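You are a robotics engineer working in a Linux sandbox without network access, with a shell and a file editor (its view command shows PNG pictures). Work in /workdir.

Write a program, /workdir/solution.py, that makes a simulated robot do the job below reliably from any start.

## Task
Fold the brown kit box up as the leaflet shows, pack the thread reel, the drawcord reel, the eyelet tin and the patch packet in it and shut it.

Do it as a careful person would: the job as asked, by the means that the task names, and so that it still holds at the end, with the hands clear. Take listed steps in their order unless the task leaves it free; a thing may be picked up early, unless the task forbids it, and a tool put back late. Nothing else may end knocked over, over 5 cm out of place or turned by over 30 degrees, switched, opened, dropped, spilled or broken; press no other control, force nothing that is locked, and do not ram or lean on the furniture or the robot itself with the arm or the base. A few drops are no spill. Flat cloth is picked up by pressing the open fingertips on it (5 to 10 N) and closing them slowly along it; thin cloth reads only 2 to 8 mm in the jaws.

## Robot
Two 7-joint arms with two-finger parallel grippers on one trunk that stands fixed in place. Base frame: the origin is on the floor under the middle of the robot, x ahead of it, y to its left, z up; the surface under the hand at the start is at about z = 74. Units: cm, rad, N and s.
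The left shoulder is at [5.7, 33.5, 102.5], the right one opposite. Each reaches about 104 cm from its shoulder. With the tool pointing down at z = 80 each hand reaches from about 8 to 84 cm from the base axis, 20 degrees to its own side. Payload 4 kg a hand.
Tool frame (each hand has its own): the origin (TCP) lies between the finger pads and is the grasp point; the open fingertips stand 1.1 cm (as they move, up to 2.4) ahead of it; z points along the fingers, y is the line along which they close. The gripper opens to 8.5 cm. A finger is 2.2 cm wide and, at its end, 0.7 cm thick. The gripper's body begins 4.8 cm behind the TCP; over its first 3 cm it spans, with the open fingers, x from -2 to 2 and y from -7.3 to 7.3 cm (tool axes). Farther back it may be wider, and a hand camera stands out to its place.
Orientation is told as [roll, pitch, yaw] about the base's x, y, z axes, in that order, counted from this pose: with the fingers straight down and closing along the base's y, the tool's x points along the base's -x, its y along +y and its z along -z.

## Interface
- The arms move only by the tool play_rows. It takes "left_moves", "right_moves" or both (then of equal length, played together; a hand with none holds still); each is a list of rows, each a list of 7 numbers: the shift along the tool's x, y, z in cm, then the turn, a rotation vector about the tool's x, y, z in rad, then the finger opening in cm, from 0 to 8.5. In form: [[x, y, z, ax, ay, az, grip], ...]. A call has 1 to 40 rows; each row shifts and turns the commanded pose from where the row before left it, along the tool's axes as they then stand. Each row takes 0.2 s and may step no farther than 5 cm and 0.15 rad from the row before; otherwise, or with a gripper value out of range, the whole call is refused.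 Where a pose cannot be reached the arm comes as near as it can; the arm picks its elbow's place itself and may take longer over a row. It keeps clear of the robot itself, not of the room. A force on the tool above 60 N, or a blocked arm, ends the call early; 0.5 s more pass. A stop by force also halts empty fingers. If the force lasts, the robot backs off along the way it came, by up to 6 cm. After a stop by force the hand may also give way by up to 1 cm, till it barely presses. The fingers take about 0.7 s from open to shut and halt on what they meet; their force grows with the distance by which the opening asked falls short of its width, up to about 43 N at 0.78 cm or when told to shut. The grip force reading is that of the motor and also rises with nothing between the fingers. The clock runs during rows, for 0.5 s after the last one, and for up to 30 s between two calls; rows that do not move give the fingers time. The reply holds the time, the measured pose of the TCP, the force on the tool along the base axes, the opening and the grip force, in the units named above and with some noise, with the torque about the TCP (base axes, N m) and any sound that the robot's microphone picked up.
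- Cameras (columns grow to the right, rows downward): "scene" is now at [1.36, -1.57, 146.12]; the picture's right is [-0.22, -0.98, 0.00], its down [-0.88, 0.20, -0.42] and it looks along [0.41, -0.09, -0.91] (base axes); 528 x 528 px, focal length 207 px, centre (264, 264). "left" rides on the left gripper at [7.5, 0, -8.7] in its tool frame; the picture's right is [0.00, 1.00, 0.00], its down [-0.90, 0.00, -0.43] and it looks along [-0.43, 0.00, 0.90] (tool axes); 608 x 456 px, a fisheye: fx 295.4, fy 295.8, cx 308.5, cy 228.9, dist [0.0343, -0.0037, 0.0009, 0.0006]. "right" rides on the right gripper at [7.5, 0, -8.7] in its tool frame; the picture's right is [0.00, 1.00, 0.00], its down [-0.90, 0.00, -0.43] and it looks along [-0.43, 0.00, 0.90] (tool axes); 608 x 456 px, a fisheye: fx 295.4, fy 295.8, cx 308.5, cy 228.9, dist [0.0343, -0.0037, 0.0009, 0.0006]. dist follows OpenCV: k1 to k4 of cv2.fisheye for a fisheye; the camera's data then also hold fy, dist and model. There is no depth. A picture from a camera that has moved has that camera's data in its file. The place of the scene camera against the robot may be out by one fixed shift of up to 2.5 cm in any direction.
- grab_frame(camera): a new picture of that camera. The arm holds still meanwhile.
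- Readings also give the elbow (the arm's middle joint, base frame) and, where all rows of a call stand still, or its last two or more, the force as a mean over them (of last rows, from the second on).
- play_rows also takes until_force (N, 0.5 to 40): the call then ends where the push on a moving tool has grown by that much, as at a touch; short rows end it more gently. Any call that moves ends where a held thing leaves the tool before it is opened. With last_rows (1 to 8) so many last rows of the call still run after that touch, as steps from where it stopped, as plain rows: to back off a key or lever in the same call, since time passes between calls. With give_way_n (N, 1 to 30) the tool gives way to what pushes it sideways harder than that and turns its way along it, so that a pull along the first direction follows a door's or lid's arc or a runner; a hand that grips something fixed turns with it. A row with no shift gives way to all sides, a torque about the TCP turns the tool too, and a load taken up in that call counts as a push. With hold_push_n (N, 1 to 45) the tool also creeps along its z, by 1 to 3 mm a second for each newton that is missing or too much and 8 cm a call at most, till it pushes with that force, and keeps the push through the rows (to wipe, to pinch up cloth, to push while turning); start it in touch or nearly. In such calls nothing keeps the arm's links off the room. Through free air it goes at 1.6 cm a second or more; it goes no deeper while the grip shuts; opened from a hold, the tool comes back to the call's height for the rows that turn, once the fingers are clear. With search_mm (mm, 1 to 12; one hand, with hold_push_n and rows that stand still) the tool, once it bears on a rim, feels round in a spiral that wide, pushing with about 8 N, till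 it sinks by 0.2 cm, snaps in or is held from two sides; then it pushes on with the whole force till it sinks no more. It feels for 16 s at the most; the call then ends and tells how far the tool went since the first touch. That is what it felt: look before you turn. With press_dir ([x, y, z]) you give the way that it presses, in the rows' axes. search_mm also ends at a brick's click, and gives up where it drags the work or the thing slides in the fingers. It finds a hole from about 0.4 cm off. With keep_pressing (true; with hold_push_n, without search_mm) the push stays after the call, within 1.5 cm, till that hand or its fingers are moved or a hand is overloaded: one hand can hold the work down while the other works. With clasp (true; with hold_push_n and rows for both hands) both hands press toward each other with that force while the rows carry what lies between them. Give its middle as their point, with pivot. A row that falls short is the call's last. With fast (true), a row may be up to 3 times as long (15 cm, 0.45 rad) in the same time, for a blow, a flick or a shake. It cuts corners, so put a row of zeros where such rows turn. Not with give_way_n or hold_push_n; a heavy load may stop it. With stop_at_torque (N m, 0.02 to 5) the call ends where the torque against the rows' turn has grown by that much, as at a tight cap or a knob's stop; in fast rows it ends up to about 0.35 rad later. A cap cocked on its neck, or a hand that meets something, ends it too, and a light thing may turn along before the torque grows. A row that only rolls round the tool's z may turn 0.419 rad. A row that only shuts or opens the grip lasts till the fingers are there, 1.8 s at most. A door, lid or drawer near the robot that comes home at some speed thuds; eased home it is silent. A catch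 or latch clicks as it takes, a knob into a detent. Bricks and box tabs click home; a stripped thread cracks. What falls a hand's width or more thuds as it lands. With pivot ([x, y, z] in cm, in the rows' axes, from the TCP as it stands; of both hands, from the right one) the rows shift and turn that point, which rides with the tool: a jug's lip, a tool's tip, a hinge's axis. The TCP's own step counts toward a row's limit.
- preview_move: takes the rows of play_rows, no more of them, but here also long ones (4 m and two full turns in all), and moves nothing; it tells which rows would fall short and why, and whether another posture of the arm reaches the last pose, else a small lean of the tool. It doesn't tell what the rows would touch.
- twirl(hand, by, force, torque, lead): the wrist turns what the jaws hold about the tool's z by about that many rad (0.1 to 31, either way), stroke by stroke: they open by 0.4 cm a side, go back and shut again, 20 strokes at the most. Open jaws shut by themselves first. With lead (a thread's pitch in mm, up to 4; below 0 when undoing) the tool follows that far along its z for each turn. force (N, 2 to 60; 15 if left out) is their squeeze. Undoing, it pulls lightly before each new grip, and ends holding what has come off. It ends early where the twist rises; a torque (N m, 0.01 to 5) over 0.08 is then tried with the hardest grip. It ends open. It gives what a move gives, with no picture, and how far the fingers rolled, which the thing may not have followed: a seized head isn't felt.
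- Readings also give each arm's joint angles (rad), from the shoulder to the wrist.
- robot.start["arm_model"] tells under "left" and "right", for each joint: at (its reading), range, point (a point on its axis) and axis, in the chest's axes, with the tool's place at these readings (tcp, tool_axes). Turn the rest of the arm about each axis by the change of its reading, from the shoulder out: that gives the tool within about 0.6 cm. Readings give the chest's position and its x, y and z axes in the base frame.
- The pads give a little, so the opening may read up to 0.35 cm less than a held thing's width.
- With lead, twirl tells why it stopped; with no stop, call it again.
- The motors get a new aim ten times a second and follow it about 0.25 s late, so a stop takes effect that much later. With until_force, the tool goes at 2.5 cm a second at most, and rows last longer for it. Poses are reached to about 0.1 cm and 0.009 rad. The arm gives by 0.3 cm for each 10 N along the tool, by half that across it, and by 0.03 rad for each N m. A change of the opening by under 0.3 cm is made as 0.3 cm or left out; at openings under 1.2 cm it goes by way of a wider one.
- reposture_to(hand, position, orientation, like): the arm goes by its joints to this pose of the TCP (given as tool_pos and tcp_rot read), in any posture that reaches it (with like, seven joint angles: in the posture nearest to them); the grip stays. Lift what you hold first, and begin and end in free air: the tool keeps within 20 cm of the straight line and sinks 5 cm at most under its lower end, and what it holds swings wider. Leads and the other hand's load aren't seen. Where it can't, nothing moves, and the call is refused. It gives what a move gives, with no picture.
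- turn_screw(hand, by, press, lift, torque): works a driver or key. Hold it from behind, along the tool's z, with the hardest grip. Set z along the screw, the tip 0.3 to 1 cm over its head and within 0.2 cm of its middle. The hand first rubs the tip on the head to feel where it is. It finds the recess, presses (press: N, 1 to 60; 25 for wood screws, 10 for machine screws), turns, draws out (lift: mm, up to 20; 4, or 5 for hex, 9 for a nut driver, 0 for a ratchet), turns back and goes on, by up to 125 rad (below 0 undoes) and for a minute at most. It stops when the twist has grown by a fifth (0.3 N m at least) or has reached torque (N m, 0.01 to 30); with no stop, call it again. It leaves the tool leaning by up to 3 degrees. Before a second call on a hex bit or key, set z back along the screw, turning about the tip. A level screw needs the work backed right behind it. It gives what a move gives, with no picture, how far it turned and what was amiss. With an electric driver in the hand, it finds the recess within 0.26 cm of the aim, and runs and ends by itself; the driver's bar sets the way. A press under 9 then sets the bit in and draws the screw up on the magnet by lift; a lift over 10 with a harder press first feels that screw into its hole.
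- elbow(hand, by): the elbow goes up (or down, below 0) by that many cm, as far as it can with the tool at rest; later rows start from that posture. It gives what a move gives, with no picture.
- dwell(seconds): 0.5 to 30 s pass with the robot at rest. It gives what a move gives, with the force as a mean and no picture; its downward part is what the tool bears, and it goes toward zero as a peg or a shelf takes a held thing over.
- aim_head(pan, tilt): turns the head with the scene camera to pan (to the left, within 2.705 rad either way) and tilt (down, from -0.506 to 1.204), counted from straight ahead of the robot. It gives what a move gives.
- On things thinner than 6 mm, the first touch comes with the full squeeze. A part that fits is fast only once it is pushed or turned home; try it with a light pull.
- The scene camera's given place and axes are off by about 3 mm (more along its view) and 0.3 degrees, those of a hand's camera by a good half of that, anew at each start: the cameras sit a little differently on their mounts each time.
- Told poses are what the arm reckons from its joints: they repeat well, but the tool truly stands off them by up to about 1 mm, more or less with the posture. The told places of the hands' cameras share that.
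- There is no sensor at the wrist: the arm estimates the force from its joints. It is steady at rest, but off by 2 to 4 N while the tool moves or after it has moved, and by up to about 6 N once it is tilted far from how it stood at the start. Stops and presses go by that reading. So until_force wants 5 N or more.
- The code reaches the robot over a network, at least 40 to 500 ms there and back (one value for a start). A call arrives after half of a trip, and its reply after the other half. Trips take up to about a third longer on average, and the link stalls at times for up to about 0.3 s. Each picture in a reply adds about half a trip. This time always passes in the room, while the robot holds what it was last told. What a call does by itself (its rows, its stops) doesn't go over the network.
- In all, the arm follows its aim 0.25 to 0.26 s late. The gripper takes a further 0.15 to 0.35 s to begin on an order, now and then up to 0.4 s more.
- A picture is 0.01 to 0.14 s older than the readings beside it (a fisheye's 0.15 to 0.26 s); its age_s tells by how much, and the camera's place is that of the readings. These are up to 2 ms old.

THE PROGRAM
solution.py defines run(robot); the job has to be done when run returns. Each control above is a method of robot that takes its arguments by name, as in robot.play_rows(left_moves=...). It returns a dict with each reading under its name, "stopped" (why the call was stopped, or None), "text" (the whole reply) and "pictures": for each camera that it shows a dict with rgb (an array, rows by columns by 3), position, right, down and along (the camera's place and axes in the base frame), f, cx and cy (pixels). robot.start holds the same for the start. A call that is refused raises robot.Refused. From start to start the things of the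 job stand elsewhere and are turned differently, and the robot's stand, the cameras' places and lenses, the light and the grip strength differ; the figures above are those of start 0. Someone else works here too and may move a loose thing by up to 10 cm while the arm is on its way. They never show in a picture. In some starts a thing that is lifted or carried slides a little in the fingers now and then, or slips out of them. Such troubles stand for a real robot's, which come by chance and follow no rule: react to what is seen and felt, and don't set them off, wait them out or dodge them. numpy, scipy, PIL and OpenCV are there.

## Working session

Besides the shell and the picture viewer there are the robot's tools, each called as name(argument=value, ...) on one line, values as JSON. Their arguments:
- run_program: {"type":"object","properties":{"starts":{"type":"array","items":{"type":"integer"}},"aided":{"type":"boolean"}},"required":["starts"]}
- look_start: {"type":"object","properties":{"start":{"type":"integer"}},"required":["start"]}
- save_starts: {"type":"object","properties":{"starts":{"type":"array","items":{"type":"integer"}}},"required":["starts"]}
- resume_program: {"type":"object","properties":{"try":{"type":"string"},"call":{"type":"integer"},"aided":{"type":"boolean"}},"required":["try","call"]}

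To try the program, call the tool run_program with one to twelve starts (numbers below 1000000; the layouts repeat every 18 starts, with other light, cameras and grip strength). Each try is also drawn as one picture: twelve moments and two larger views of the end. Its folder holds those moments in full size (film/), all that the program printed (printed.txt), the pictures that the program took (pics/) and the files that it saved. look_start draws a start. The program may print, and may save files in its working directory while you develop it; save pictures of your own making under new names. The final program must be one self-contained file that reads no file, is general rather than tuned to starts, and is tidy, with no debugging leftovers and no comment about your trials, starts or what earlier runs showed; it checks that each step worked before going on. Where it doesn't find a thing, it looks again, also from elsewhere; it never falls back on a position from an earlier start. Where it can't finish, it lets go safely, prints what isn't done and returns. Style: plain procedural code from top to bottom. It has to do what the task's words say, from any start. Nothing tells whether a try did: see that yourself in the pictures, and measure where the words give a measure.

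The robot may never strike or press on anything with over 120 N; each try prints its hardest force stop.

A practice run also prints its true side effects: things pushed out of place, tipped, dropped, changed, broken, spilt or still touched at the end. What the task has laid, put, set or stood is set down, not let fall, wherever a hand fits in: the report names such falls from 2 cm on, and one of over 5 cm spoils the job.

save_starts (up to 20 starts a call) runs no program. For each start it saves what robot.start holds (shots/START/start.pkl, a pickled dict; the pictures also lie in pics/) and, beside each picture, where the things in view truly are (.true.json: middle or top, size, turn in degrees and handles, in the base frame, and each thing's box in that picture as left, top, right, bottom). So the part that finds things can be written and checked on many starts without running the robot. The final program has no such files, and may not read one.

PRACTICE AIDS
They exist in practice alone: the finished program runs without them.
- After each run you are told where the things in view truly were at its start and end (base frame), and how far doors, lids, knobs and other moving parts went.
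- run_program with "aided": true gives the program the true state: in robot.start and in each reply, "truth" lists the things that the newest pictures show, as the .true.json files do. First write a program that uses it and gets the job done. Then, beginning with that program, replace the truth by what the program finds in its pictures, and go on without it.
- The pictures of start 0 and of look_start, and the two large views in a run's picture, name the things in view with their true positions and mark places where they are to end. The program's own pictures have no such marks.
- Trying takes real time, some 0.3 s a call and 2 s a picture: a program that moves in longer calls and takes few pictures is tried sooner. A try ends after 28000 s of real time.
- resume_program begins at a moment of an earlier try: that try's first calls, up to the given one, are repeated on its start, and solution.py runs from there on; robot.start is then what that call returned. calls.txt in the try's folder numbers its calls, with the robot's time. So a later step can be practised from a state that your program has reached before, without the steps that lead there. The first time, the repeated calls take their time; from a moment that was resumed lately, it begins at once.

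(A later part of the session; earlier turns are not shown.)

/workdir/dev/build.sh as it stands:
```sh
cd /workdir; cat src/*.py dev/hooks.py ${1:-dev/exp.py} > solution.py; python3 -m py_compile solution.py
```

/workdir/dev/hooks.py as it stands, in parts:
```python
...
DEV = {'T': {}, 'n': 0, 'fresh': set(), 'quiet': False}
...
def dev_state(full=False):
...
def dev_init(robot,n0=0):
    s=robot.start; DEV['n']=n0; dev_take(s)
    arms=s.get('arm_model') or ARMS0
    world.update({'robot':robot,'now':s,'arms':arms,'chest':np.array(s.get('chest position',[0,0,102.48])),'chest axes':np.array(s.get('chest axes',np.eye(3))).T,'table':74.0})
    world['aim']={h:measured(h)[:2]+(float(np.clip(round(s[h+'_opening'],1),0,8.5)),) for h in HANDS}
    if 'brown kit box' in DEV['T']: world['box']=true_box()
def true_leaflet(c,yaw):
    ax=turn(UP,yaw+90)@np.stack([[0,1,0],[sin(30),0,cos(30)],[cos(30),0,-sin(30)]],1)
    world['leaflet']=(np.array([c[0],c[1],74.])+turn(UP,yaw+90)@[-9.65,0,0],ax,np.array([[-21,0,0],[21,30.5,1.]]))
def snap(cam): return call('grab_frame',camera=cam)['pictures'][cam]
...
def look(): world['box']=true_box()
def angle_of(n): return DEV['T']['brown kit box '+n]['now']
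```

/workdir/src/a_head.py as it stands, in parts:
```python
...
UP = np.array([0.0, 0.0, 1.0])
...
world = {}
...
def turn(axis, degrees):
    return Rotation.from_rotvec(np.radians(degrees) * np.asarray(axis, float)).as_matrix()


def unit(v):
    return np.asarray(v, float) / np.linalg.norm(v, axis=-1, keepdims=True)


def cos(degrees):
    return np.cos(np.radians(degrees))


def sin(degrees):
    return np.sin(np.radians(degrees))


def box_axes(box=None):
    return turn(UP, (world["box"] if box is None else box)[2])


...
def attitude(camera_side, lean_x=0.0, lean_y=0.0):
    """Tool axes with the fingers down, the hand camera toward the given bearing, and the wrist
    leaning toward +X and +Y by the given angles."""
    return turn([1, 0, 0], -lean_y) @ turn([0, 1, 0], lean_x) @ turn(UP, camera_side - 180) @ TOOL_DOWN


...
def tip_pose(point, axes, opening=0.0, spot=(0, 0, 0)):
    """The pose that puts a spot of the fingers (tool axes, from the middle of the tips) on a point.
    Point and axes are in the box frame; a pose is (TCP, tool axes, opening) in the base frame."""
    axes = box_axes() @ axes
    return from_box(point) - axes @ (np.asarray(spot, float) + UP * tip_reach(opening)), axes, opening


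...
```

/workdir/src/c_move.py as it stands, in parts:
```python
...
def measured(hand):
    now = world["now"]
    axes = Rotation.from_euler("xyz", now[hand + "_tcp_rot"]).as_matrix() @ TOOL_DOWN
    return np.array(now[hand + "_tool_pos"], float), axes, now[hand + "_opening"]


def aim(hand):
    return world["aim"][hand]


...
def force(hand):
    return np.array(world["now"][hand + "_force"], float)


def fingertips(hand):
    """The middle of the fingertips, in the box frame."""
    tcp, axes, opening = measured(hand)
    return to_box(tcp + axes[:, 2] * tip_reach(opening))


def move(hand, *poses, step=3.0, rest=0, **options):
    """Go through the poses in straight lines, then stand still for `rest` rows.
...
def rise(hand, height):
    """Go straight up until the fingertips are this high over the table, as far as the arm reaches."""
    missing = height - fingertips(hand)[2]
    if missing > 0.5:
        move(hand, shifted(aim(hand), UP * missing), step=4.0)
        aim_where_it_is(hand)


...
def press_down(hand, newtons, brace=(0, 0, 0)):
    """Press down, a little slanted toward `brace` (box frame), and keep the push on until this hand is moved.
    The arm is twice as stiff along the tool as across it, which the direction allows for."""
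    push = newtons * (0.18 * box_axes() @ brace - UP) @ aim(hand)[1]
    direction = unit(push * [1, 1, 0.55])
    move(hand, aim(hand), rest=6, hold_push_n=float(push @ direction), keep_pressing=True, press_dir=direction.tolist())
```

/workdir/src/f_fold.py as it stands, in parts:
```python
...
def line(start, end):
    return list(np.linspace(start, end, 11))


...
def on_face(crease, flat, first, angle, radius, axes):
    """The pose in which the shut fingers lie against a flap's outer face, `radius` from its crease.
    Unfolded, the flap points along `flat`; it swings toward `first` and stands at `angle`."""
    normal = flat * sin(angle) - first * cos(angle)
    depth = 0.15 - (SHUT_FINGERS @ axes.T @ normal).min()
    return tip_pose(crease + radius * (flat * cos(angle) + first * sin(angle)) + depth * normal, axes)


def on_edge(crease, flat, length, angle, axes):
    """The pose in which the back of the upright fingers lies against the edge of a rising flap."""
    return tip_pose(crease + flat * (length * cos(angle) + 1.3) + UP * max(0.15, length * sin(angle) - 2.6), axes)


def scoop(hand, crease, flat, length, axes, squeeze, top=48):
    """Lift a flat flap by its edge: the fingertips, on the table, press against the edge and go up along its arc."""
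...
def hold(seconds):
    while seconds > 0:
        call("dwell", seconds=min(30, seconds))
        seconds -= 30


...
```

resume_program(try="017_start2", call=80, aided=true)

```text
start 2: the program crashed; ended at 313 s after 30 calls; force stops 1, the hardest at 60 N; side effects: kit box is still touched; kit box inner is still touched; picture: runs/032_start2/film.png
truly, at the start (base frame, cm): brown kit box middle [44.1, -22.2, 74.1], turned 178.0 degrees; thread reel middle [36.9, 2.9, 75.6], turned 80.0 degrees; brown kit box inside top [44.1, -22.3, 74.3], turned 178.0 degrees; drawcord reel middle [48.8, 15.1, 75.2], turned 59.0 degrees; eyelet tin middle [37.3, 10.6, 75.0], turned -76.0 degrees; patch packet middle [49.5, 2.9, 75.1], turned -96.0 degrees; red long-sleeved top middle [69.1, 29.3, 76.4], its own corners (two of the hem, then the upper outer ends) [[70.4, 38.9, 74.5], [77.9, 20.7, 74.3], [71.6, 25.0, 74.8], [63.6, 28.7, 74.3]], the middle of its top edge [75.7, 31.7, 74.1], 20% lying open; brown kit box left side middle [54.3, -22.4, 74.1], turned to -0.0 degrees (shut 90.0, open 0.0); brown kit box left front ear middle [54.6, -11.7, 74.1], turned to -0.0 degrees (shut 90.0, open 0.0); brown kit box front wall middle [44.4, -11.4, 74.1], turned to -0.0 degrees (shut 90.0, open 0.0); brown kit box inner wall middle [44.6, -5.7, 74.1], turned to 0.0 degrees (shut 90.0, open 0.0); brown kit box wall top middle [44.5, -8.6, 74.1], turned to -0.0 degrees (shut 90.0, open 0.0); brown kit box left back ear middle [54.0, -33.1, 74.1], turned to 0.0 degrees (shut 90.0, open 0.0); brown kit box back wall middle [43.8, -32.9, 74.1], turned to -0.0 degrees (shut 90.0, open 0.0); brown kit box right side middle [33.9, -21.9, 74.1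], turned to -0.0 degrees (shut 90.0, open 0.0); brown kit box right front ear middle [34.2, -11.2, 74.1], turned to -0.0 degrees (shut 90.0, open 0.0)
truly, at the end (base frame, cm): brown kit box middle [45.0, -21.0, 74.1], turned 178.0 degrees; thread reel middle [36.9, 2.9, 75.6], turned 80.0 degrees; brown kit box inside top [44.9, -21.2, 74.3], turned 178.0 degrees; drawcord reel middle [48.8, 15.1, 75.2], turned 59.0 degrees; eyelet tin middle [37.3, 10.6, 75.0], turned -76.0 degrees; patch packet middle [49.5, 2.9, 75.1], turned -96.0 degrees; brown kit box inner wall middle [45.2, -14.7, 77.1], turned to 57.5 degrees (shut 90.0, open 0.0); brown kit box front wall middle [45.3, -12.8, 76.7], turned to 88.4 degrees (shut 90.0, open 0.0); brown kit box wall top middle [45.3, -13.1, 79.2], turned to 92.6 degrees (shut 90.0, open 0.0); brown kit box right back ear middle [39.9, -28.5, 76.6], turned to 92.8 degrees (shut 90.0, open 0.0); brown kit box right front ear middle [40.6, -13.0, 76.6], turned to 89.6 degrees (shut 90.0, open 0.0); brown kit box left back ear middle [49.4, -28.9, 76.7], turned to 91.6 degrees (shut 90.0, open 0.0); brown kit box left front ear middle [50.0, -13.4, 76.7], turned to 89.5 degrees (shut 90.0, open 0.0); brown kit box back wall middle [44.5, -31.7, 74.2], turned to 0.0 degrees (shut 90.0, open 0.0); brown kit box right side middle [37.4, -20.7, 76.7], turned to 91.4 degrees (shut 90.0, open 0.0); brown kit box left side middle [52.6, -21.3, 76.7], turned to 90.6 degrees (shut 90.0, open 0.0)
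truly, parts that move: brown kit box left side turns from 90 (shut) to 0 (open) degrees: -0 at the start, -0 to 91 on the way, 90.6 at the end; brown kit box left front ear turns from 90 (shut) to 0 (open) degrees: -0 at the start, -0 to 114.2 on the way, 89.5 at the end; brown kit box front wall turns from 90 (shut) to 0 (open) degrees: -0 at the start, -0 to 91.4 on the way, 88.4 at the end; brown kit box inner wall turns from 90 (shut) to 0 (open) degrees: 0 at the start, 0 to 66.2 on the way, 57.5 at the end; brown kit box wall top turns from 90 (shut) to 0 (open) degrees: -0 at the start, -0.4 to 97.3 on the way, 92.6 at the end; brown kit box left back ear turns from 90 (shut) to 0 (open) degrees: 0 at the start, 0 to 91.7 on the way, 91.6 at the end; brown kit box back wall turns from 90 (shut) to 0 (open) degrees: -0 at the start, -0 to 0.3 on the way, 0 at the end; brown kit box right side turns from 90 (shut) to 0 (open) degrees: -0 at the start, -0 to 91.9 on the way, 91.4 at the end
#101  l[0.19 4.5  0.6 ] F[-0. -4.  2.] w0.0 Rs=92 Ls=91 Rfe=90 Lfe=90 Rbe=93 Lbe=92 FW=89 WT=97 IW=58 box=[ 44.8 -22.7  74.1  -2.    0. ]
    [88.7, 97.3, 58.3]
#102  l[0.05 4.85 0.83] F[ -1. -10.   3.] w0.0 IW=62
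    [88.8, 96.7, 62.0]
#103  l[0.01 4.98 0.98] F[  2. -16.  -0.] w0.0 WT=96 IW=63
    [88.8, 96.4, 63.2]
#104  l[-0.05  5.45  1.37] F[  2. -18.   0.] w0.0 WT=95 IW=65 box=[ 44.9 -22.3  74.1  -2.    0. ]
    [88.8, 95.2, 64.8]
#105  l[-0.11  5.69  1.64] F[ -1. -19.   1.] w0.0
    [88.8, 94.9, 65.3]
#106  l[-0.1   5.99  1.83] F[  2. -21.   4.] w0.0 WT=94 IW=66 box=[ 44.9 -22.   74.1  -2.    0. ]
    [88.8, 94.5, 65.9]
#107  l[-0.09  6.02  1.83] F[ -1. -18.  15.] w0.0
    [88.8, 94.3, 66.2]
#108  l[-0.    5.89  1.51] F[ -1. -12.  14.] w0.0
    [88.8, 94.4, 66.0]
#109  l[0.06 5.7  0.99] F[  1. -10.  10.] w0.0
    [88.8, 94.7, 65.5]
#110  l[0.07 5.91 1.09] F[-1. -3.  2.] w0.0 WT=93 IW=58 box=[ 45.  -21.   74.1  -2.    0. ] STOP stopped in row 8 (right hand): the force on the tool passed its limit at 60 N (the readings are from after the stop); the commanded pose is now the me
Traceback (most recent call last):
  File "solution.py", line 628, in run
    move(hand, tip_pose([0,y,z],axes), step=0.2, rest=3)
    ~~~~^^^^^^^^^^^^^^^^^^^^^^^^^^^^^^^^^^^^^^^^^^^^^^^^
  File "solution.py", line 276, in move
    raise Failed(f"the {hand} hand was stopped: {reply['stopped']}")
<run_path>.Failed: the left hand was stopped: stopped in row 8 (right hand): the force on the tool passed its limit at 60 N (the readings are from after the stop); the commanded pose is now the measured one
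```

```bash
cd /workdir; cat > dev/exp.py <<'E'
def rim():
    world['card']=line([-7.8,-8,5.1],[-7.8,8,5.1])+line([7.8,-8,5.1],[7.8,8,5.1])+line([-7.8,7.4,5.7],[7.8,7.4,5.7])+line([-7.8,-7.4,5.7],[7.8,-7.4,5.7])
def run(robot):
    dev_init(robot,80)
    true_leaflet([77,-20],-98); rim()
    hand, crease = "left", np.array([0, 8.15, 0.15])
    axes=attitude(0) if (box_axes().T@aim(hand)[1])[0,0]>0 else attitude(180)
    DEV['quiet']=True
    scoop(hand, crease + 5.2 * Y, Y, 5.35, axes, 1.2, 48)
    look()
    def rolled(angle, axes):
        hinge = crease + 5.1 * UP + 0.7 * (UP * cos(angle / 2) - Y * sin(angle / 2))
        return on_face(hinge, UP, -Y, angle, 3.3, turn(X, -np.interp(angle, [0, 60, 120, 175], [0, 20, 20, 0])) @ axes)
    move(hand, *[on_edge(crease, Y, 10.55, b, axes) for b in range(0,91,10)], *[rolled(a,axes) for a in range(15,181,15)], step=1.2, rest=2)
    look(); DEV['quiet']=False
    for y,z in ((7.2,2.2),(8.0,2.2),(8.3,2.0),(8.0,1.6),(7.8,1.2),(7.8,0.8),(7.8,0.4),(7.8,0.0),(7.8,-0.4),(7.4,-0.4),(7.0,-0.4),(7.8,-0.6)):
        move(hand, tip_pose([0,y,z],axes), step=0.2, rest=3)
        print('   ',[angle_of(n) for n in ('front wall','wall top','inner wall')], np.round(np.degrees(Rotation.from_matrix(measured(hand)[1]@aim(hand)[1].T).as_rotvec()),1))
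        if np.linalg.norm(force(hand))>45: break
    move(hand, tip_pose([0,4.5,2.4],axes), step=0.4, rest=4)
    rise(hand,10)
    snap('left'); print(dev_state(True))
E
sh dev/build.sh && python -c "import solution"
```

```text
(no output)
```

resume_program(try="017_start2", call=80, aided=true)

```text
start 2: the program ran to its end; ended at 298 s after 23 calls; force stops 0; side effects: kit box is still touched; picture: runs/033_start2/film.png
truly, at the start (base frame, cm): brown kit box middle [44.1, -22.2, 74.1], turned 178.0 degrees; thread reel middle [36.9, 2.9, 75.6], turned 80.0 degrees; brown kit box inside top [44.1, -22.3, 74.3], turned 178.0 degrees; drawcord reel middle [48.8, 15.1, 75.2], turned 59.0 degrees; eyelet tin middle [37.3, 10.6, 75.0], turned -76.0 degrees; patch packet middle [49.5, 2.9, 75.1], turned -96.0 degrees; red long-sleeved top middle [69.1, 29.3, 76.4], its own corners (two of the hem, then the upper outer ends) [[70.4, 38.9, 74.5], [77.9, 20.7, 74.3], [71.6, 25.0, 74.8], [63.6, 28.7, 74.3]], the middle of its top edge [75.7, 31.7, 74.1], 20% lying open; brown kit box left side middle [54.3, -22.4, 74.1], turned to -0.0 degrees (shut 90.0, open 0.0); brown kit box left front ear middle [54.6, -11.7, 74.1], turned to -0.0 degrees (shut 90.0, open 0.0); brown kit box front wall middle [44.4, -11.4, 74.1], turned to -0.0 degrees (shut 90.0, open 0.0); brown kit box inner wall middle [44.6, -5.7, 74.1], turned to 0.0 degrees (shut 90.0, open 0.0); brown kit box wall top middle [44.5, -8.6, 74.1], turned to -0.0 degrees (shut 90.0, open 0.0); brown kit box left back ear middle [54.0, -33.1, 74.1], turned to 0.0 degrees (shut 90.0, open 0.0); brown kit box back wall middle [43.8, -32.9, 74.1], turned to -0.0 degrees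 (shut 90.0, open 0.0); brown kit box right side middle [33.9, -21.9, 74.1], turned to -0.0 degrees (shut 90.0, open 0.0); brown kit box right front ear middle [34.2, -11.2, 74.1], turned to -0.0 degrees (shut 90.0, open 0.0)
truly, at the end (base frame, cm): brown kit box middle [44.8, -21.6, 74.1], turned 178.0 degrees; thread reel middle [36.9, 2.9, 75.6], turned 80.0 degrees; brown kit box inside top [44.8, -21.8, 74.3], turned 178.0 degrees; drawcord reel middle [48.8, 15.1, 75.2], turned 59.0 degrees; eyelet tin middle [37.3, 10.6, 75.0], turned -76.0 degrees; patch packet middle [49.5, 2.9, 75.1], turned -96.0 degrees; brown kit box right back ear middle [39.9, -29.1, 76.6], turned to 92.9 degrees (shut 90.0, open 0.0); brown kit box left back ear middle [49.3, -29.5, 76.6], turned to 91.6 degrees (shut 90.0, open 0.0); brown kit box back wall middle [44.5, -32.3, 74.2], turned to 0.0 degrees (shut 90.0, open 0.0); brown kit box right side middle [37.3, -21.4, 76.7], turned to 91.6 degrees (shut 90.0, open 0.0); brown kit box left side middle [52.5, -21.9, 76.7], turned to 91.0 degrees (shut 90.0, open 0.0); brown kit box inner wall middle [45.1, -12.9, 79.2], turned to 79.0 degrees (shut 90.0, open 0.0); brown kit box wall top middle [45.2, -10.4, 78.5], turned to 40.3 degrees (shut 90.0, open 0.0); brown kit box left front ear middle [49.8, -13.9, 76.7], turned to 89.2 degrees (shut 90.0, open 0.0); brown kit box front wall middle [45.2, -11.9, 76.2], turned to 52.3 degrees (shut 90.0, open 0.0); brown kit box lid middle [44.1, -42.5, 74.2], turned to -0.0 degrees (shut 90.0, open 0.0)
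truly, parts that move: brown kit box left side turns from 90 (shut) to 0 (open) degrees: -0 at the start, -0 to 91.2 on the way, 91 at the end; brown kit box left front ear turns from 90 (shut) to 0 (open) degrees: -0 at the start, -0 to 94.6 on the way, 89.2 at the end; brown kit box front wall turns from 90 (shut) to 0 (open) degrees: -0 at the start, -0 to 90.7 on the way, 52.3 at the end; brown kit box inner wall turns from 90 (shut) to 0 (open) degrees: 0 at the start, 0 to 137.6 on the way, 79 at the end; brown kit box wall top turns from 90 (shut) to 0 (open) degrees: -0 at the start, -0.4 to 72.1 on the way, 40.3 at the end; brown kit box left back ear turns from 90 (shut) to 0 (open) degrees: 0 at the start, 0 to 91.7 on the way, 91.6 at the end; brown kit box back wall turns from 90 (shut) to 0 (open) degrees: -0 at the start, -0 to -0 on the way, 0 at the end; brown kit box right side turns from 90 (shut) to 0 (open) degrees: -0 at the start, -0 to 92 on the way, 91.6 at the end
#89  l[-0.02  6.02  2.52] F[  1. -17.   3.] w0.0 Rs=92 Ls=91 Rfe=90 Lfe=90 Rbe=93 Lbe=92 FW=91 WT=19 IW=138 box=[ 44.8 -22.1  74.1  -2.    0. ]
    [90.7, 19.2, 137.6] [-1.7 -0.  -0.4]
#90  l[-0.09  6.56  2.57] F[  1. -21.   4.] w0.0 WT=24 IW=136 box=[ 44.8 -21.7  74.1  -2.    0. ]
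    [90.7, 23.7, 135.9] [-1.9 -0.  -0.4]
#91  l[-0.09  6.66  2.52] F[  2. -23.   5.] w0.0 WT=29 IW=134
    [90.7, 29.4, 133.9] [-2.1 -0.  -0.3]
#92  l[-0.1   6.83  2.39] F[ -2. -15.  11.] w0.0 WT=38 IW=130
    [90.7, 38.4, 130.1] [-1.6  0.1 -0.2]
#93  l[-0.    6.85  1.76] F[ -1. -10.   9.] w0.0 WT=45 IW=127
    [90.7, 45.4, 127.0] [-1.3  0.1 -0.2]
#94  l[0.01 6.86 1.74] F[-1. -9. 14.] w0.0 WT=47 IW=126
    [90.6, 47.0, 125.6] [-1.1  0.1 -0.2]
#95  l[0.01 6.87 1.73] F[-3. -7. 19.] w0.0 WT=48 IW=124
    [90.6, 48.4, 124.5] [-0.9 -0.1 -0.3]
#96  l[0.02 6.87 1.67] F[-4. -5. 24.] w0.0 WT=54 IW=119
    [90.2, 53.9, 119.3] [-0.8 -0.4 -0.3]
#97  l[0.02 6.83 1.53] F[-6. -6. 27.] w0.0 FW=89 WT=72 IW=102
    [89.3, 71.7, 101.5] [-0.8 -0.5 -0.2]
#98  l[0.1  6.75 1.46] F[-5. -2. 28.] w0.0
    [89.3, 71.8, 101.4] [-0.2 -0.6 -0.1]
#99  l[0.21 6.53 1.32] F[-5.  0. 27.] w0.0
    [89.3, 71.8, 101.3] [-0.1 -0.7 -0. ]
#100  l[0.22 6.53 1.32] F[ -0. -11.  26.] w0.0
    [89.1, 72.1, 100.9] [-0.4 -0.8 -0.2]
#101  l[0.2  4.43 2.48] F[ 0. -3.  2.] w0.0 Lfe=89 FW=83 WT=45 IW=88
#102 rise:291 l[ 0.1   4.53 10.  ] F[0. 1. 3.] w0.0 FW=52 WT=40 IW=79
#103 snap:594 grab_frame [taken: ]
 Rs=92 Ls=91 Rfe=90 Lfe=89 Rbe=93 Lbe=92 FW=52 WT=40 IW=79 BW=0 box=[ 44.8 -21.6  74.1  -2.    0. ]
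```

```bash
cd /workdir; python - <<'E'
s=open('dev/exp.py').read()
s=s.replace("range(15,181,15)], step=1.2, rest=2)\n    look(); DEV['quiet']=False","range(15,151,15)], step=1.2, rest=2)\n    DEV['quiet']=False; press_down('right',35,-Y); look(); axes=turn(X,8)@axes")
s=s.replace("((7.2,2.2),(8.0,2.2),(8.3,2.0),(8.0,1.6),(7.8,1.2),(7.8,0.8),(7.8,0.4),(7.8,0.0),(7.8,-0.4),(7.4,-0.4),(7.0,-0.4),(7.8,-0.6))","((6.4,1.9),(7.8,1.9),(7.6,1.4),(7.2,1.0),(7.2,0.6),(7.2,0.2),(7.2,-0.2),(6.8,-0.3),(6.4,-0.4),(6.0,-0.4),(7.2,-0.6))")
open('dev/exp.py','w').write(s)
E
sh dev/build.sh && python -c "import solution"
```

```text
(no output)
```

resume_program(try="017_start2", call=80, aided=true)

```text
start 2: the program crashed; ended at 300 s after 22 calls; force stops 0; side effects: kit box is still touched; kit box inner is still touched; picture: runs/034_start2/film.png
truly, at the start (base frame, cm): brown kit box middle [44.1, -22.2, 74.1], turned 178.0 degrees; thread reel middle [36.9, 2.9, 75.6], turned 80.0 degrees; brown kit box inside top [44.1, -22.3, 74.3], turned 178.0 degrees; drawcord reel middle [48.8, 15.1, 75.2], turned 59.0 degrees; eyelet tin middle [37.3, 10.6, 75.0], turned -76.0 degrees; patch packet middle [49.5, 2.9, 75.1], turned -96.0 degrees; red long-sleeved top middle [69.1, 29.3, 76.4], its own corners (two of the hem, then the upper outer ends) [[70.4, 38.9, 74.5], [77.9, 20.7, 74.3], [71.6, 25.0, 74.8], [63.6, 28.7, 74.3]], the middle of its top edge [75.7, 31.7, 74.1], 20% lying open; brown kit box left side middle [54.3, -22.4, 74.1], turned to -0.0 degrees (shut 90.0, open 0.0); brown kit box left front ear middle [54.6, -11.7, 74.1], turned to -0.0 degrees (shut 90.0, open 0.0); brown kit box front wall middle [44.4, -11.4, 74.1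], turned to -0.0 degrees (shut 90.0, open 0.0); brown kit box inner wall middle [44.6, -5.7, 74.1], turned to 0.0 degrees (shut 90.0, open 0.0); brown kit box wall top middle [44.5, -8.6, 74.1], turned to -0.0 degrees (shut 90.0, open 0.0); brown kit box left back ear middle [54.0, -33.1, 74.1], turned to 0.0 degrees (shut 90.0, open 0.0); brown kit box back wall middle [43.8, -32.9, 74.1], turned to -0.0 degrees (shut 90.0, open 0.0); brown kit box right side middle [33.9, -21.9, 74.1], turned to -0.0 degrees (shut 90.0, open 0.0); brown kit box right front ear middle [34.2, -11.2, 74.1], turned to -0.0 degrees (shut 90.0, open 0.0)
truly, at the end (base frame, cm): brown kit box middle [44.8, -22.0, 74.1], turned 178.0 degrees; thread reel middle [36.9, 2.9, 75.6], turned 80.0 degrees; brown kit box inside top [44.8, -22.1, 74.3], turned 178.0 degrees; drawcord reel middle [48.8, 15.1, 75.2], turned 59.0 degrees; eyelet tin middle [37.3, 10.6, 75.0], turned -76.0 degrees; patch packet middle [49.5, 2.9, 75.1], turned -96.0 degrees; brown kit box inner wall middle [45.1, -14.3, 79.2], turned to 86.6 degrees (shut 90.0, open 0.0); brown kit box right back ear middle [39.9, -29.5, 76.6], turned to 92.9 degrees (shut 90.0, open 0.0); brown kit box wall top middle [45.2, -11.7, 79.1], turned to 34.1 degrees (shut 90.0, open 0.0); brown kit box left back ear middle [49.3, -29.9, 76.7], turned to 91.7 degrees (shut 90.0, open 0.0); brown kit box front wall middle [45.2, -12.7, 76.5], turned to 65.0 degrees (shut 90.0, open 0.0); brown kit box right front ear middle [40.5, -14.0, 76.6], turned to 89.6 degrees (shut 90.0, open 0.0); brown kit box left front ear middle [49.8, -14.2, 76.7], turned to 88.7 degrees (shut 90.0, open 0.0); brown kit box back wall middle [44.5, -32.7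, 74.2], turned to 0.3 degrees (shut 90.0, open 0.0); brown kit box right side middle [37.3, -21.7, 76.7], turned to 91.6 degrees (shut 90.0, open 0.0); brown kit box left side middle [52.4, -22.2, 76.7], turned to 91.0 degrees (shut 90.0, open 0.0)
truly, parts that move: brown kit box left side turns from 90 (shut) to 0 (open) degrees: -0 at the start, -0 to 91.2 on the way, 91 at the end; brown kit box left front ear turns from 90 (shut) to 0 (open) degrees: -0 at the start, -0 to 94.6 on the way, 88.7 at the end; brown kit box front wall turns from 90 (shut) to 0 (open) degrees: -0 at the start, -0 to 90.7 on the way, 65 at the end; brown kit box inner wall turns from 90 (shut) to 0 (open) degrees: 0 at the start, 0 to 139 on the way, 86.6 at the end; brown kit box wall top turns from 90 (shut) to 0 (open) degrees: -0 at the start, -0.4 to 61.1 on the way, 34.1 at the end; brown kit box left back ear turns from 90 (shut) to 0 (open) degrees: 0 at the start, 0 to 91.7 on the way, 91.7 at the end; brown kit box back wall turns from 90 (shut) to 0 (open) degrees: -0 at the start, -0 to 0.4 on the way, 0.3 at the end; brown kit box right side turns from 90 (shut) to 0 (open) degrees: -0 at the start, -0 to 92 on the way, 91.6 at the end
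#89 press_down:353 r[ 0.01 -2.04  0.64] F[-6. -3. 40.] w0.0 Rs=92 Ls=91 Rfe=93 Lfe=91 Rbe=93 Lbe=92 FW=85 WT=11 IW=122 box=[ 44.8 -22.7  74.1  -3.    0. ]
#90  l[0.03 5.55 2.22] F[  2. -13.   5.] w0.0 Rfe=90 Lfe=90 FW=91 WT=16 IW=139
    [90.7, 15.6, 139.0] [-1.2  0.2 -0. ]
#91  l[-0.05  6.44  2.16] F[  3. -17.  -0.] w0.0 WT=29 IW=134 box=[ 44.8 -22.   74.1  -2.    0. ]
    [90.7, 29.3, 134.0] [-1.6 -0.  -0.2]
#92  l[-0.05  6.53  2.08] F[  1. -11.   7.] w0.0 WT=35 IW=131
    [90.7, 35.4, 131.2] [-1.1  0.1 -0.1]
#93  l[0.03 6.52 1.51] F[-1. -7.  9.] w0.0 WT=40 IW=129
    [90.7, 39.5, 129.2] [-0.7  0.1 -0. ]
#94  l[0.03 6.5  1.12] F[ 1. -8.  9.] w0.0 WT=43 IW=128
    [90.6, 42.7, 127.7] [-0.6  0.1 -0.1]
#95  l[0.03 6.51 1.09] F[-1. -6. 15.] w0.0 WT=44 IW=126
    [90.6, 44.3, 126.3] [-0.4  0.  -0.1]
#96  l[0.06 6.52 1.07] F[-2. -5. 19.] w0.0 WT=46 IW=125
    [90.5, 46.2, 124.7] [-0.2 -0.3 -0.1]
#97  l[0.1  6.37 0.93] F[-3.  0. 19.] w0.0 WT=54 IW=115
    [90.5, 54.3, 115.0] [-0.1 -0.1  0.2]
#98  l[0.15 5.8  0.34] F[ 1. -6.  9.] w0.0 FW=89 WT=61 IW=103
    [88.7, 61.1, 102.6] [-0.2  0.1 -0. ]
#99  l[0.16 5.74 0.25] F[-1. -1. 10.] w0.0 WT=56 IW=107
    [88.8, 56.3, 106.8] [-0.1  0.  -0. ]
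#100  l[0.14 5.82 0.28] F[  6. -22.   8.] w0.0 WT=54 IW=109
    [88.8, 54.0, 108.8] [-0.5 -0.  -0.1]
#101  l[0.13 4.34 2.48] F[ 1. -1.  1.] w0.0 Lfe=89 FW=82 WT=39 IW=93
#102 rise:291 l[-0.11  5.17  4.32] F[ -0.   2. -12.] w0.0 FW=65 WT=34 IW=87 [left hand out of reach, approached as far as the arm can: row 2 (row 2: the arm would meet the other arm; short by 3.8 cm and 0.0 rad)]
Traceback (most recent call last):
  File "solution.py", line 618, in run
    rise(hand,10)
    ~~~~^^^^^^^^^
  File "solution.py", line 291, in rise
    move(hand, shifted(aim(hand), UP * missing), step=4.0)
    ~~~~^^^^^^^^^^^^^^^^^^^^^^^^^^^^^^^^^^^^^^^^^^^^^^^^^^
  File "solution.py", line 278, in move
    raise Failed(f"the {hand} hand could not reach its place")
<run_path>.Failed: the left hand could not reach its place
```

```bash
cd /workdir; python - <<'E'
s=open('dev/exp.py').read()
a=s.index("    DEV['quiet']=False; press_down"); b=s.index("    move(hand, tip_pose([0,4.5,2.4]")
s=s[:a]+'''    DEV['quiet']=False
    s=np.sign(axes[1,1])
    move(hand, tip_pose([0,5.6,2.3],axes), step=0.5)
    d=(box_axes()@unit([0,1,-0.15]))@aim(hand)[1]
    move(hand, aim(hand), rest=10, hold_push_n=19, press_dir=d.tolist())
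    look(); y0=fingertips(hand)[1]+1.3
    for dy,z,l in ((1.2,5.6,0),(0.8,4.9,0),(0.7,4.4,0),(0.7,4.0,1),(0.9,4.0,3),(1.1,4.0,4.5),(1.2,4.0,6),(1.3,4.0,7.5),(1.1,3.6,7.5),(1.0,3.3,6),(0.8,3.3,4)):
        move(hand, tip_pose([0,y0+dy,z],turn(X,l)@axes,0,(0,1.3*s,-3.95)), step=0.1, rest=3)
        print('   ',[angle_of(n) for n in ('front wall','wall top','inner wall')], np.round(np.degrees(Rotation.from_matrix(measured(hand)[1]@aim(hand)[1].T).as_rotvec()[0]),1))
        if np.linalg.norm(force(hand))>48: break
    hold(5)
    move(hand, tip_pose([0,y0-1.3,2.2],axes), step=0.3, rest=4)
'''+s[b:]
open('dev/exp.py','w').write(s)
E
sh dev/build.sh && python -c "import solution"
```

```text
(no output)
```

resume_program(try="017_start2", call=80, aided=true)

```text
start 2: the program ran to its end; ended at 312 s after 26 calls; force stops 0; side effects: kit box is still touched; picture: runs/035_start2/film.png
truly, at the start (base frame, cm): brown kit box middle [44.1, -22.2, 74.1], turned 178.0 degrees; thread reel middle [36.9, 2.9, 75.6], turned 80.0 degrees; brown kit box inside top [44.1, -22.3, 74.3], turned 178.0 degrees; drawcord reel middle [48.8, 15.1, 75.2], turned 59.0 degrees; eyelet tin middle [37.3, 10.6, 75.0], turned -76.0 degrees; patch packet middle [49.5, 2.9, 75.1], turned -96.0 degrees; red long-sleeved top middle [69.1, 29.3, 76.4], its own corners (two of the hem, then the upper outer ends) [[70.4, 38.9, 74.5], [77.9, 20.7, 74.3], [71.6, 25.0, 74.8], [63.6, 28.7, 74.3]], the middle of its top edge [75.7, 31.7, 74.1], 20% lying open; brown kit box left side middle [54.3, -22.4, 74.1], turned to -0.0 degrees (shut 90.0, open 0.0); brown kit box left front ear middle [54.6, -11.7, 74.1], turned to -0.0 degrees (shut 90.0, open 0.0);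 brown kit box front wall middle [44.4, -11.4, 74.1], turned to -0.0 degrees (shut 90.0, open 0.0); brown kit box inner wall middle [44.6, -5.7, 74.1], turned to 0.0 degrees (shut 90.0, open 0.0); brown kit box wall top middle [44.5, -8.6, 74.1], turned to -0.0 degrees (shut 90.0, open 0.0); brown kit box left back ear middle [54.0, -33.1, 74.1], turned to 0.0 degrees (shut 90.0, open 0.0); brown kit box back wall middle [43.8, -32.9, 74.1], turned to -0.0 degrees (shut 90.0, open 0.0); brown kit box right side middle [33.9, -21.9, 74.1], turned to -0.0 degrees (shut 90.0, open 0.0); brown kit box right front ear middle [34.2, -11.2, 74.1], turned to -0.0 degrees (shut 90.0, open 0.0)
truly, at the end (base frame, cm): brown kit box middle [44.8, -21.9, 74.1], turned 178.0 degrees; thread reel middle [36.9, 2.9, 75.6], turned 80.0 degrees; brown kit box inside top [44.8, -22.1, 74.3], turned 178.0 degrees; drawcord reel middle [48.8, 15.1, 75.2], turned 59.0 degrees; eyelet tin middle [37.3, 10.6, 75.0], turned -76.0 degrees; patch packet middle [49.5, 2.9, 75.1], turned -96.0 degrees; brown kit box right back ear middle [39.8, -29.4, 76.6], turned to 92.9 degrees (shut 90.0, open 0.0); brown kit box left back ear middle [49.3, -29.8, 76.6], turned to 91.7 degrees (shut 90.0, open 0.0); brown kit box back wall middle [44.5, -32.6, 74.2], turned to 0.4 degrees (shut 90.0, open 0.0); brown kit box inner wall middle [45.1, -13.1, 79.3], turned to 79.3 degrees (shut 90.0, open 0.0); brown kit box right side middle [37.3, -21.6, 76.7], turned to 91.6 degrees (shut 90.0, open 0.0); brown kit box left side middle [52.4, -22.2, 76.7], turned to 91.0 degrees (shut 90.0, open 0.0); brown kit box wall top middle [45.2, -10.6, 78.5], turned to 39.4 degrees (shut 90.0, open 0.0); brown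 kit box left front ear middle [49.8, -14.2, 76.6], turned to 89.3 degrees (shut 90.0, open 0.0); brown kit box front wall middle [45.2, -12.2, 76.2], turned to 52.2 degrees (shut 90.0, open 0.0); brown kit box lid middle [44.1, -42.8, 74.2], turned to -0.5 degrees (shut 90.0, open 0.0)
truly, parts that move: brown kit box left side turns from 90 (shut) to 0 (open) degrees: -0 at the start, -0 to 91.4 on the way, 91 at the end; brown kit box left front ear turns from 90 (shut) to 0 (open) degrees: -0 at the start, -0 to 94.6 on the way, 89.3 at the end; brown kit box front wall turns from 90 (shut) to 0 (open) degrees: -0 at the start, -0 to 90.8 on the way, 52.2 at the end; brown kit box inner wall turns from 90 (shut) to 0 (open) degrees: 0 at the start, 0 to 138.2 on the way, 79.3 at the end; brown kit box wall top turns from 90 (shut) to 0 (open) degrees: -0 at the start, -0.4 to 73.2 on the way, 39.4 at the end; brown kit box left back ear turns from 90 (shut) to 0 (open) degrees: 0 at the start, 0 to 91.7 on the way, 91.7 at the end; brown kit box back wall turns from 90 (shut) to 0 (open) degrees: -0 at the start, -0 to 0.4 on the way, 0.4 at the end; brown kit box right side turns from 90 (shut) to 0 (open) degrees: -0 at the start, -0 to 92 on the way, 91.6 at the end
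#89  l[0.13 4.77 3.01] F[ 3. -9.  8.] w0.0 Rs=92 Ls=91 Rfe=90 Lfe=90 Rbe=93 Lbe=92 FW=87 WT=10 IW=127 box=[ 44.7 -22.7  74.1  -3.    0. ]
#90  l[-0.01  5.81  2.43] F[  2. -18.   1.] w0.0 Rfe=90 Lfe=90 FW=91 WT=18 IW=138 box=[ 44.8 -22.3  74.1  -2.    0. ]
#91  l[-0.01  6.19  2.18] F[  2. -23.   8.] w0.0 WT=40 IW=130 box=[ 44.8 -21.9  74.1  -2.    0. ]
    [90.8, 39.7, 130.3] -0.4
#92  l[0.   6.39 1.71] F[  0. -13.  13.] w0.0 WT=54 IW=123
    [90.6, 53.8, 123.0] 0.6
#93  l[0.01 6.4  1.68] F[ -2. -10.  20.] w0.0 WT=57 IW=121
    [90.5, 56.7, 120.6] 0.9
#94  l[0.01 6.41 1.53] F[-3. -9. 24.] w0.0 FW=90 WT=70 IW=108
    [89.8, 69.6, 108.5] 0.7
#95  l[0.03 6.49 1.46] F[ -2. -15.  21.] w0.0
    [89.8, 69.6, 108.6] 0.6
#96  l[0.04 6.52 1.42] F[ -2. -18.  21.] w0.0
    [89.8, 69.5, 108.9] 0.1
#97  l[0.06 6.6  1.34] F[  0. -22.  20.] w0.0 IW=110
    [89.9, 69.9, 110.1] 0.5
#98  l[0.04 6.63 1.3 ] F[  1. -23.  17.] w0.0
    [89.9, 69.9, 110.1] -0.3
#99  l[0.04 6.64 1.29] F[ -2. -19.  24.] w0.0 WT=70
    [89.9, 70.5, 109.6] -0.2
#100  l[0.06 6.62 1.29] F[ -2. -14.  28.] w0.0 WT=71 IW=109
    [89.8, 71.3, 108.6] 0.9
#101  l[0.06 6.48 1.32] F[ -5. -10.  32.] w0.0 WT=73 IW=106
    [89.5, 73.0, 105.9] 0.8
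#102 hold:433 dwell
#103  l[0.   6.41 1.84] F[-3. -4. -2.] w0.0 WT=64 IW=113
#104  l[0.18 5.75 2.22] F[ 1. -3.  1.] w0.0 FW=88 WT=55 IW=103
#105 rise:291 l[0.21 5.55 9.92] F[-2. -3.  0.] w0.0 Rfe=90 Lfe=89 FW=52 WT=39 IW=79
#106 snap:594 grab_frame [taken: ]
 Rs=92 Ls=91 Rfe=90 Lfe=89 Rbe=93 Lbe=92 FW=52 WT=39 IW=79 BW=0 box=[ 44.8 -21.9  74.1  -2.    0. ]
```

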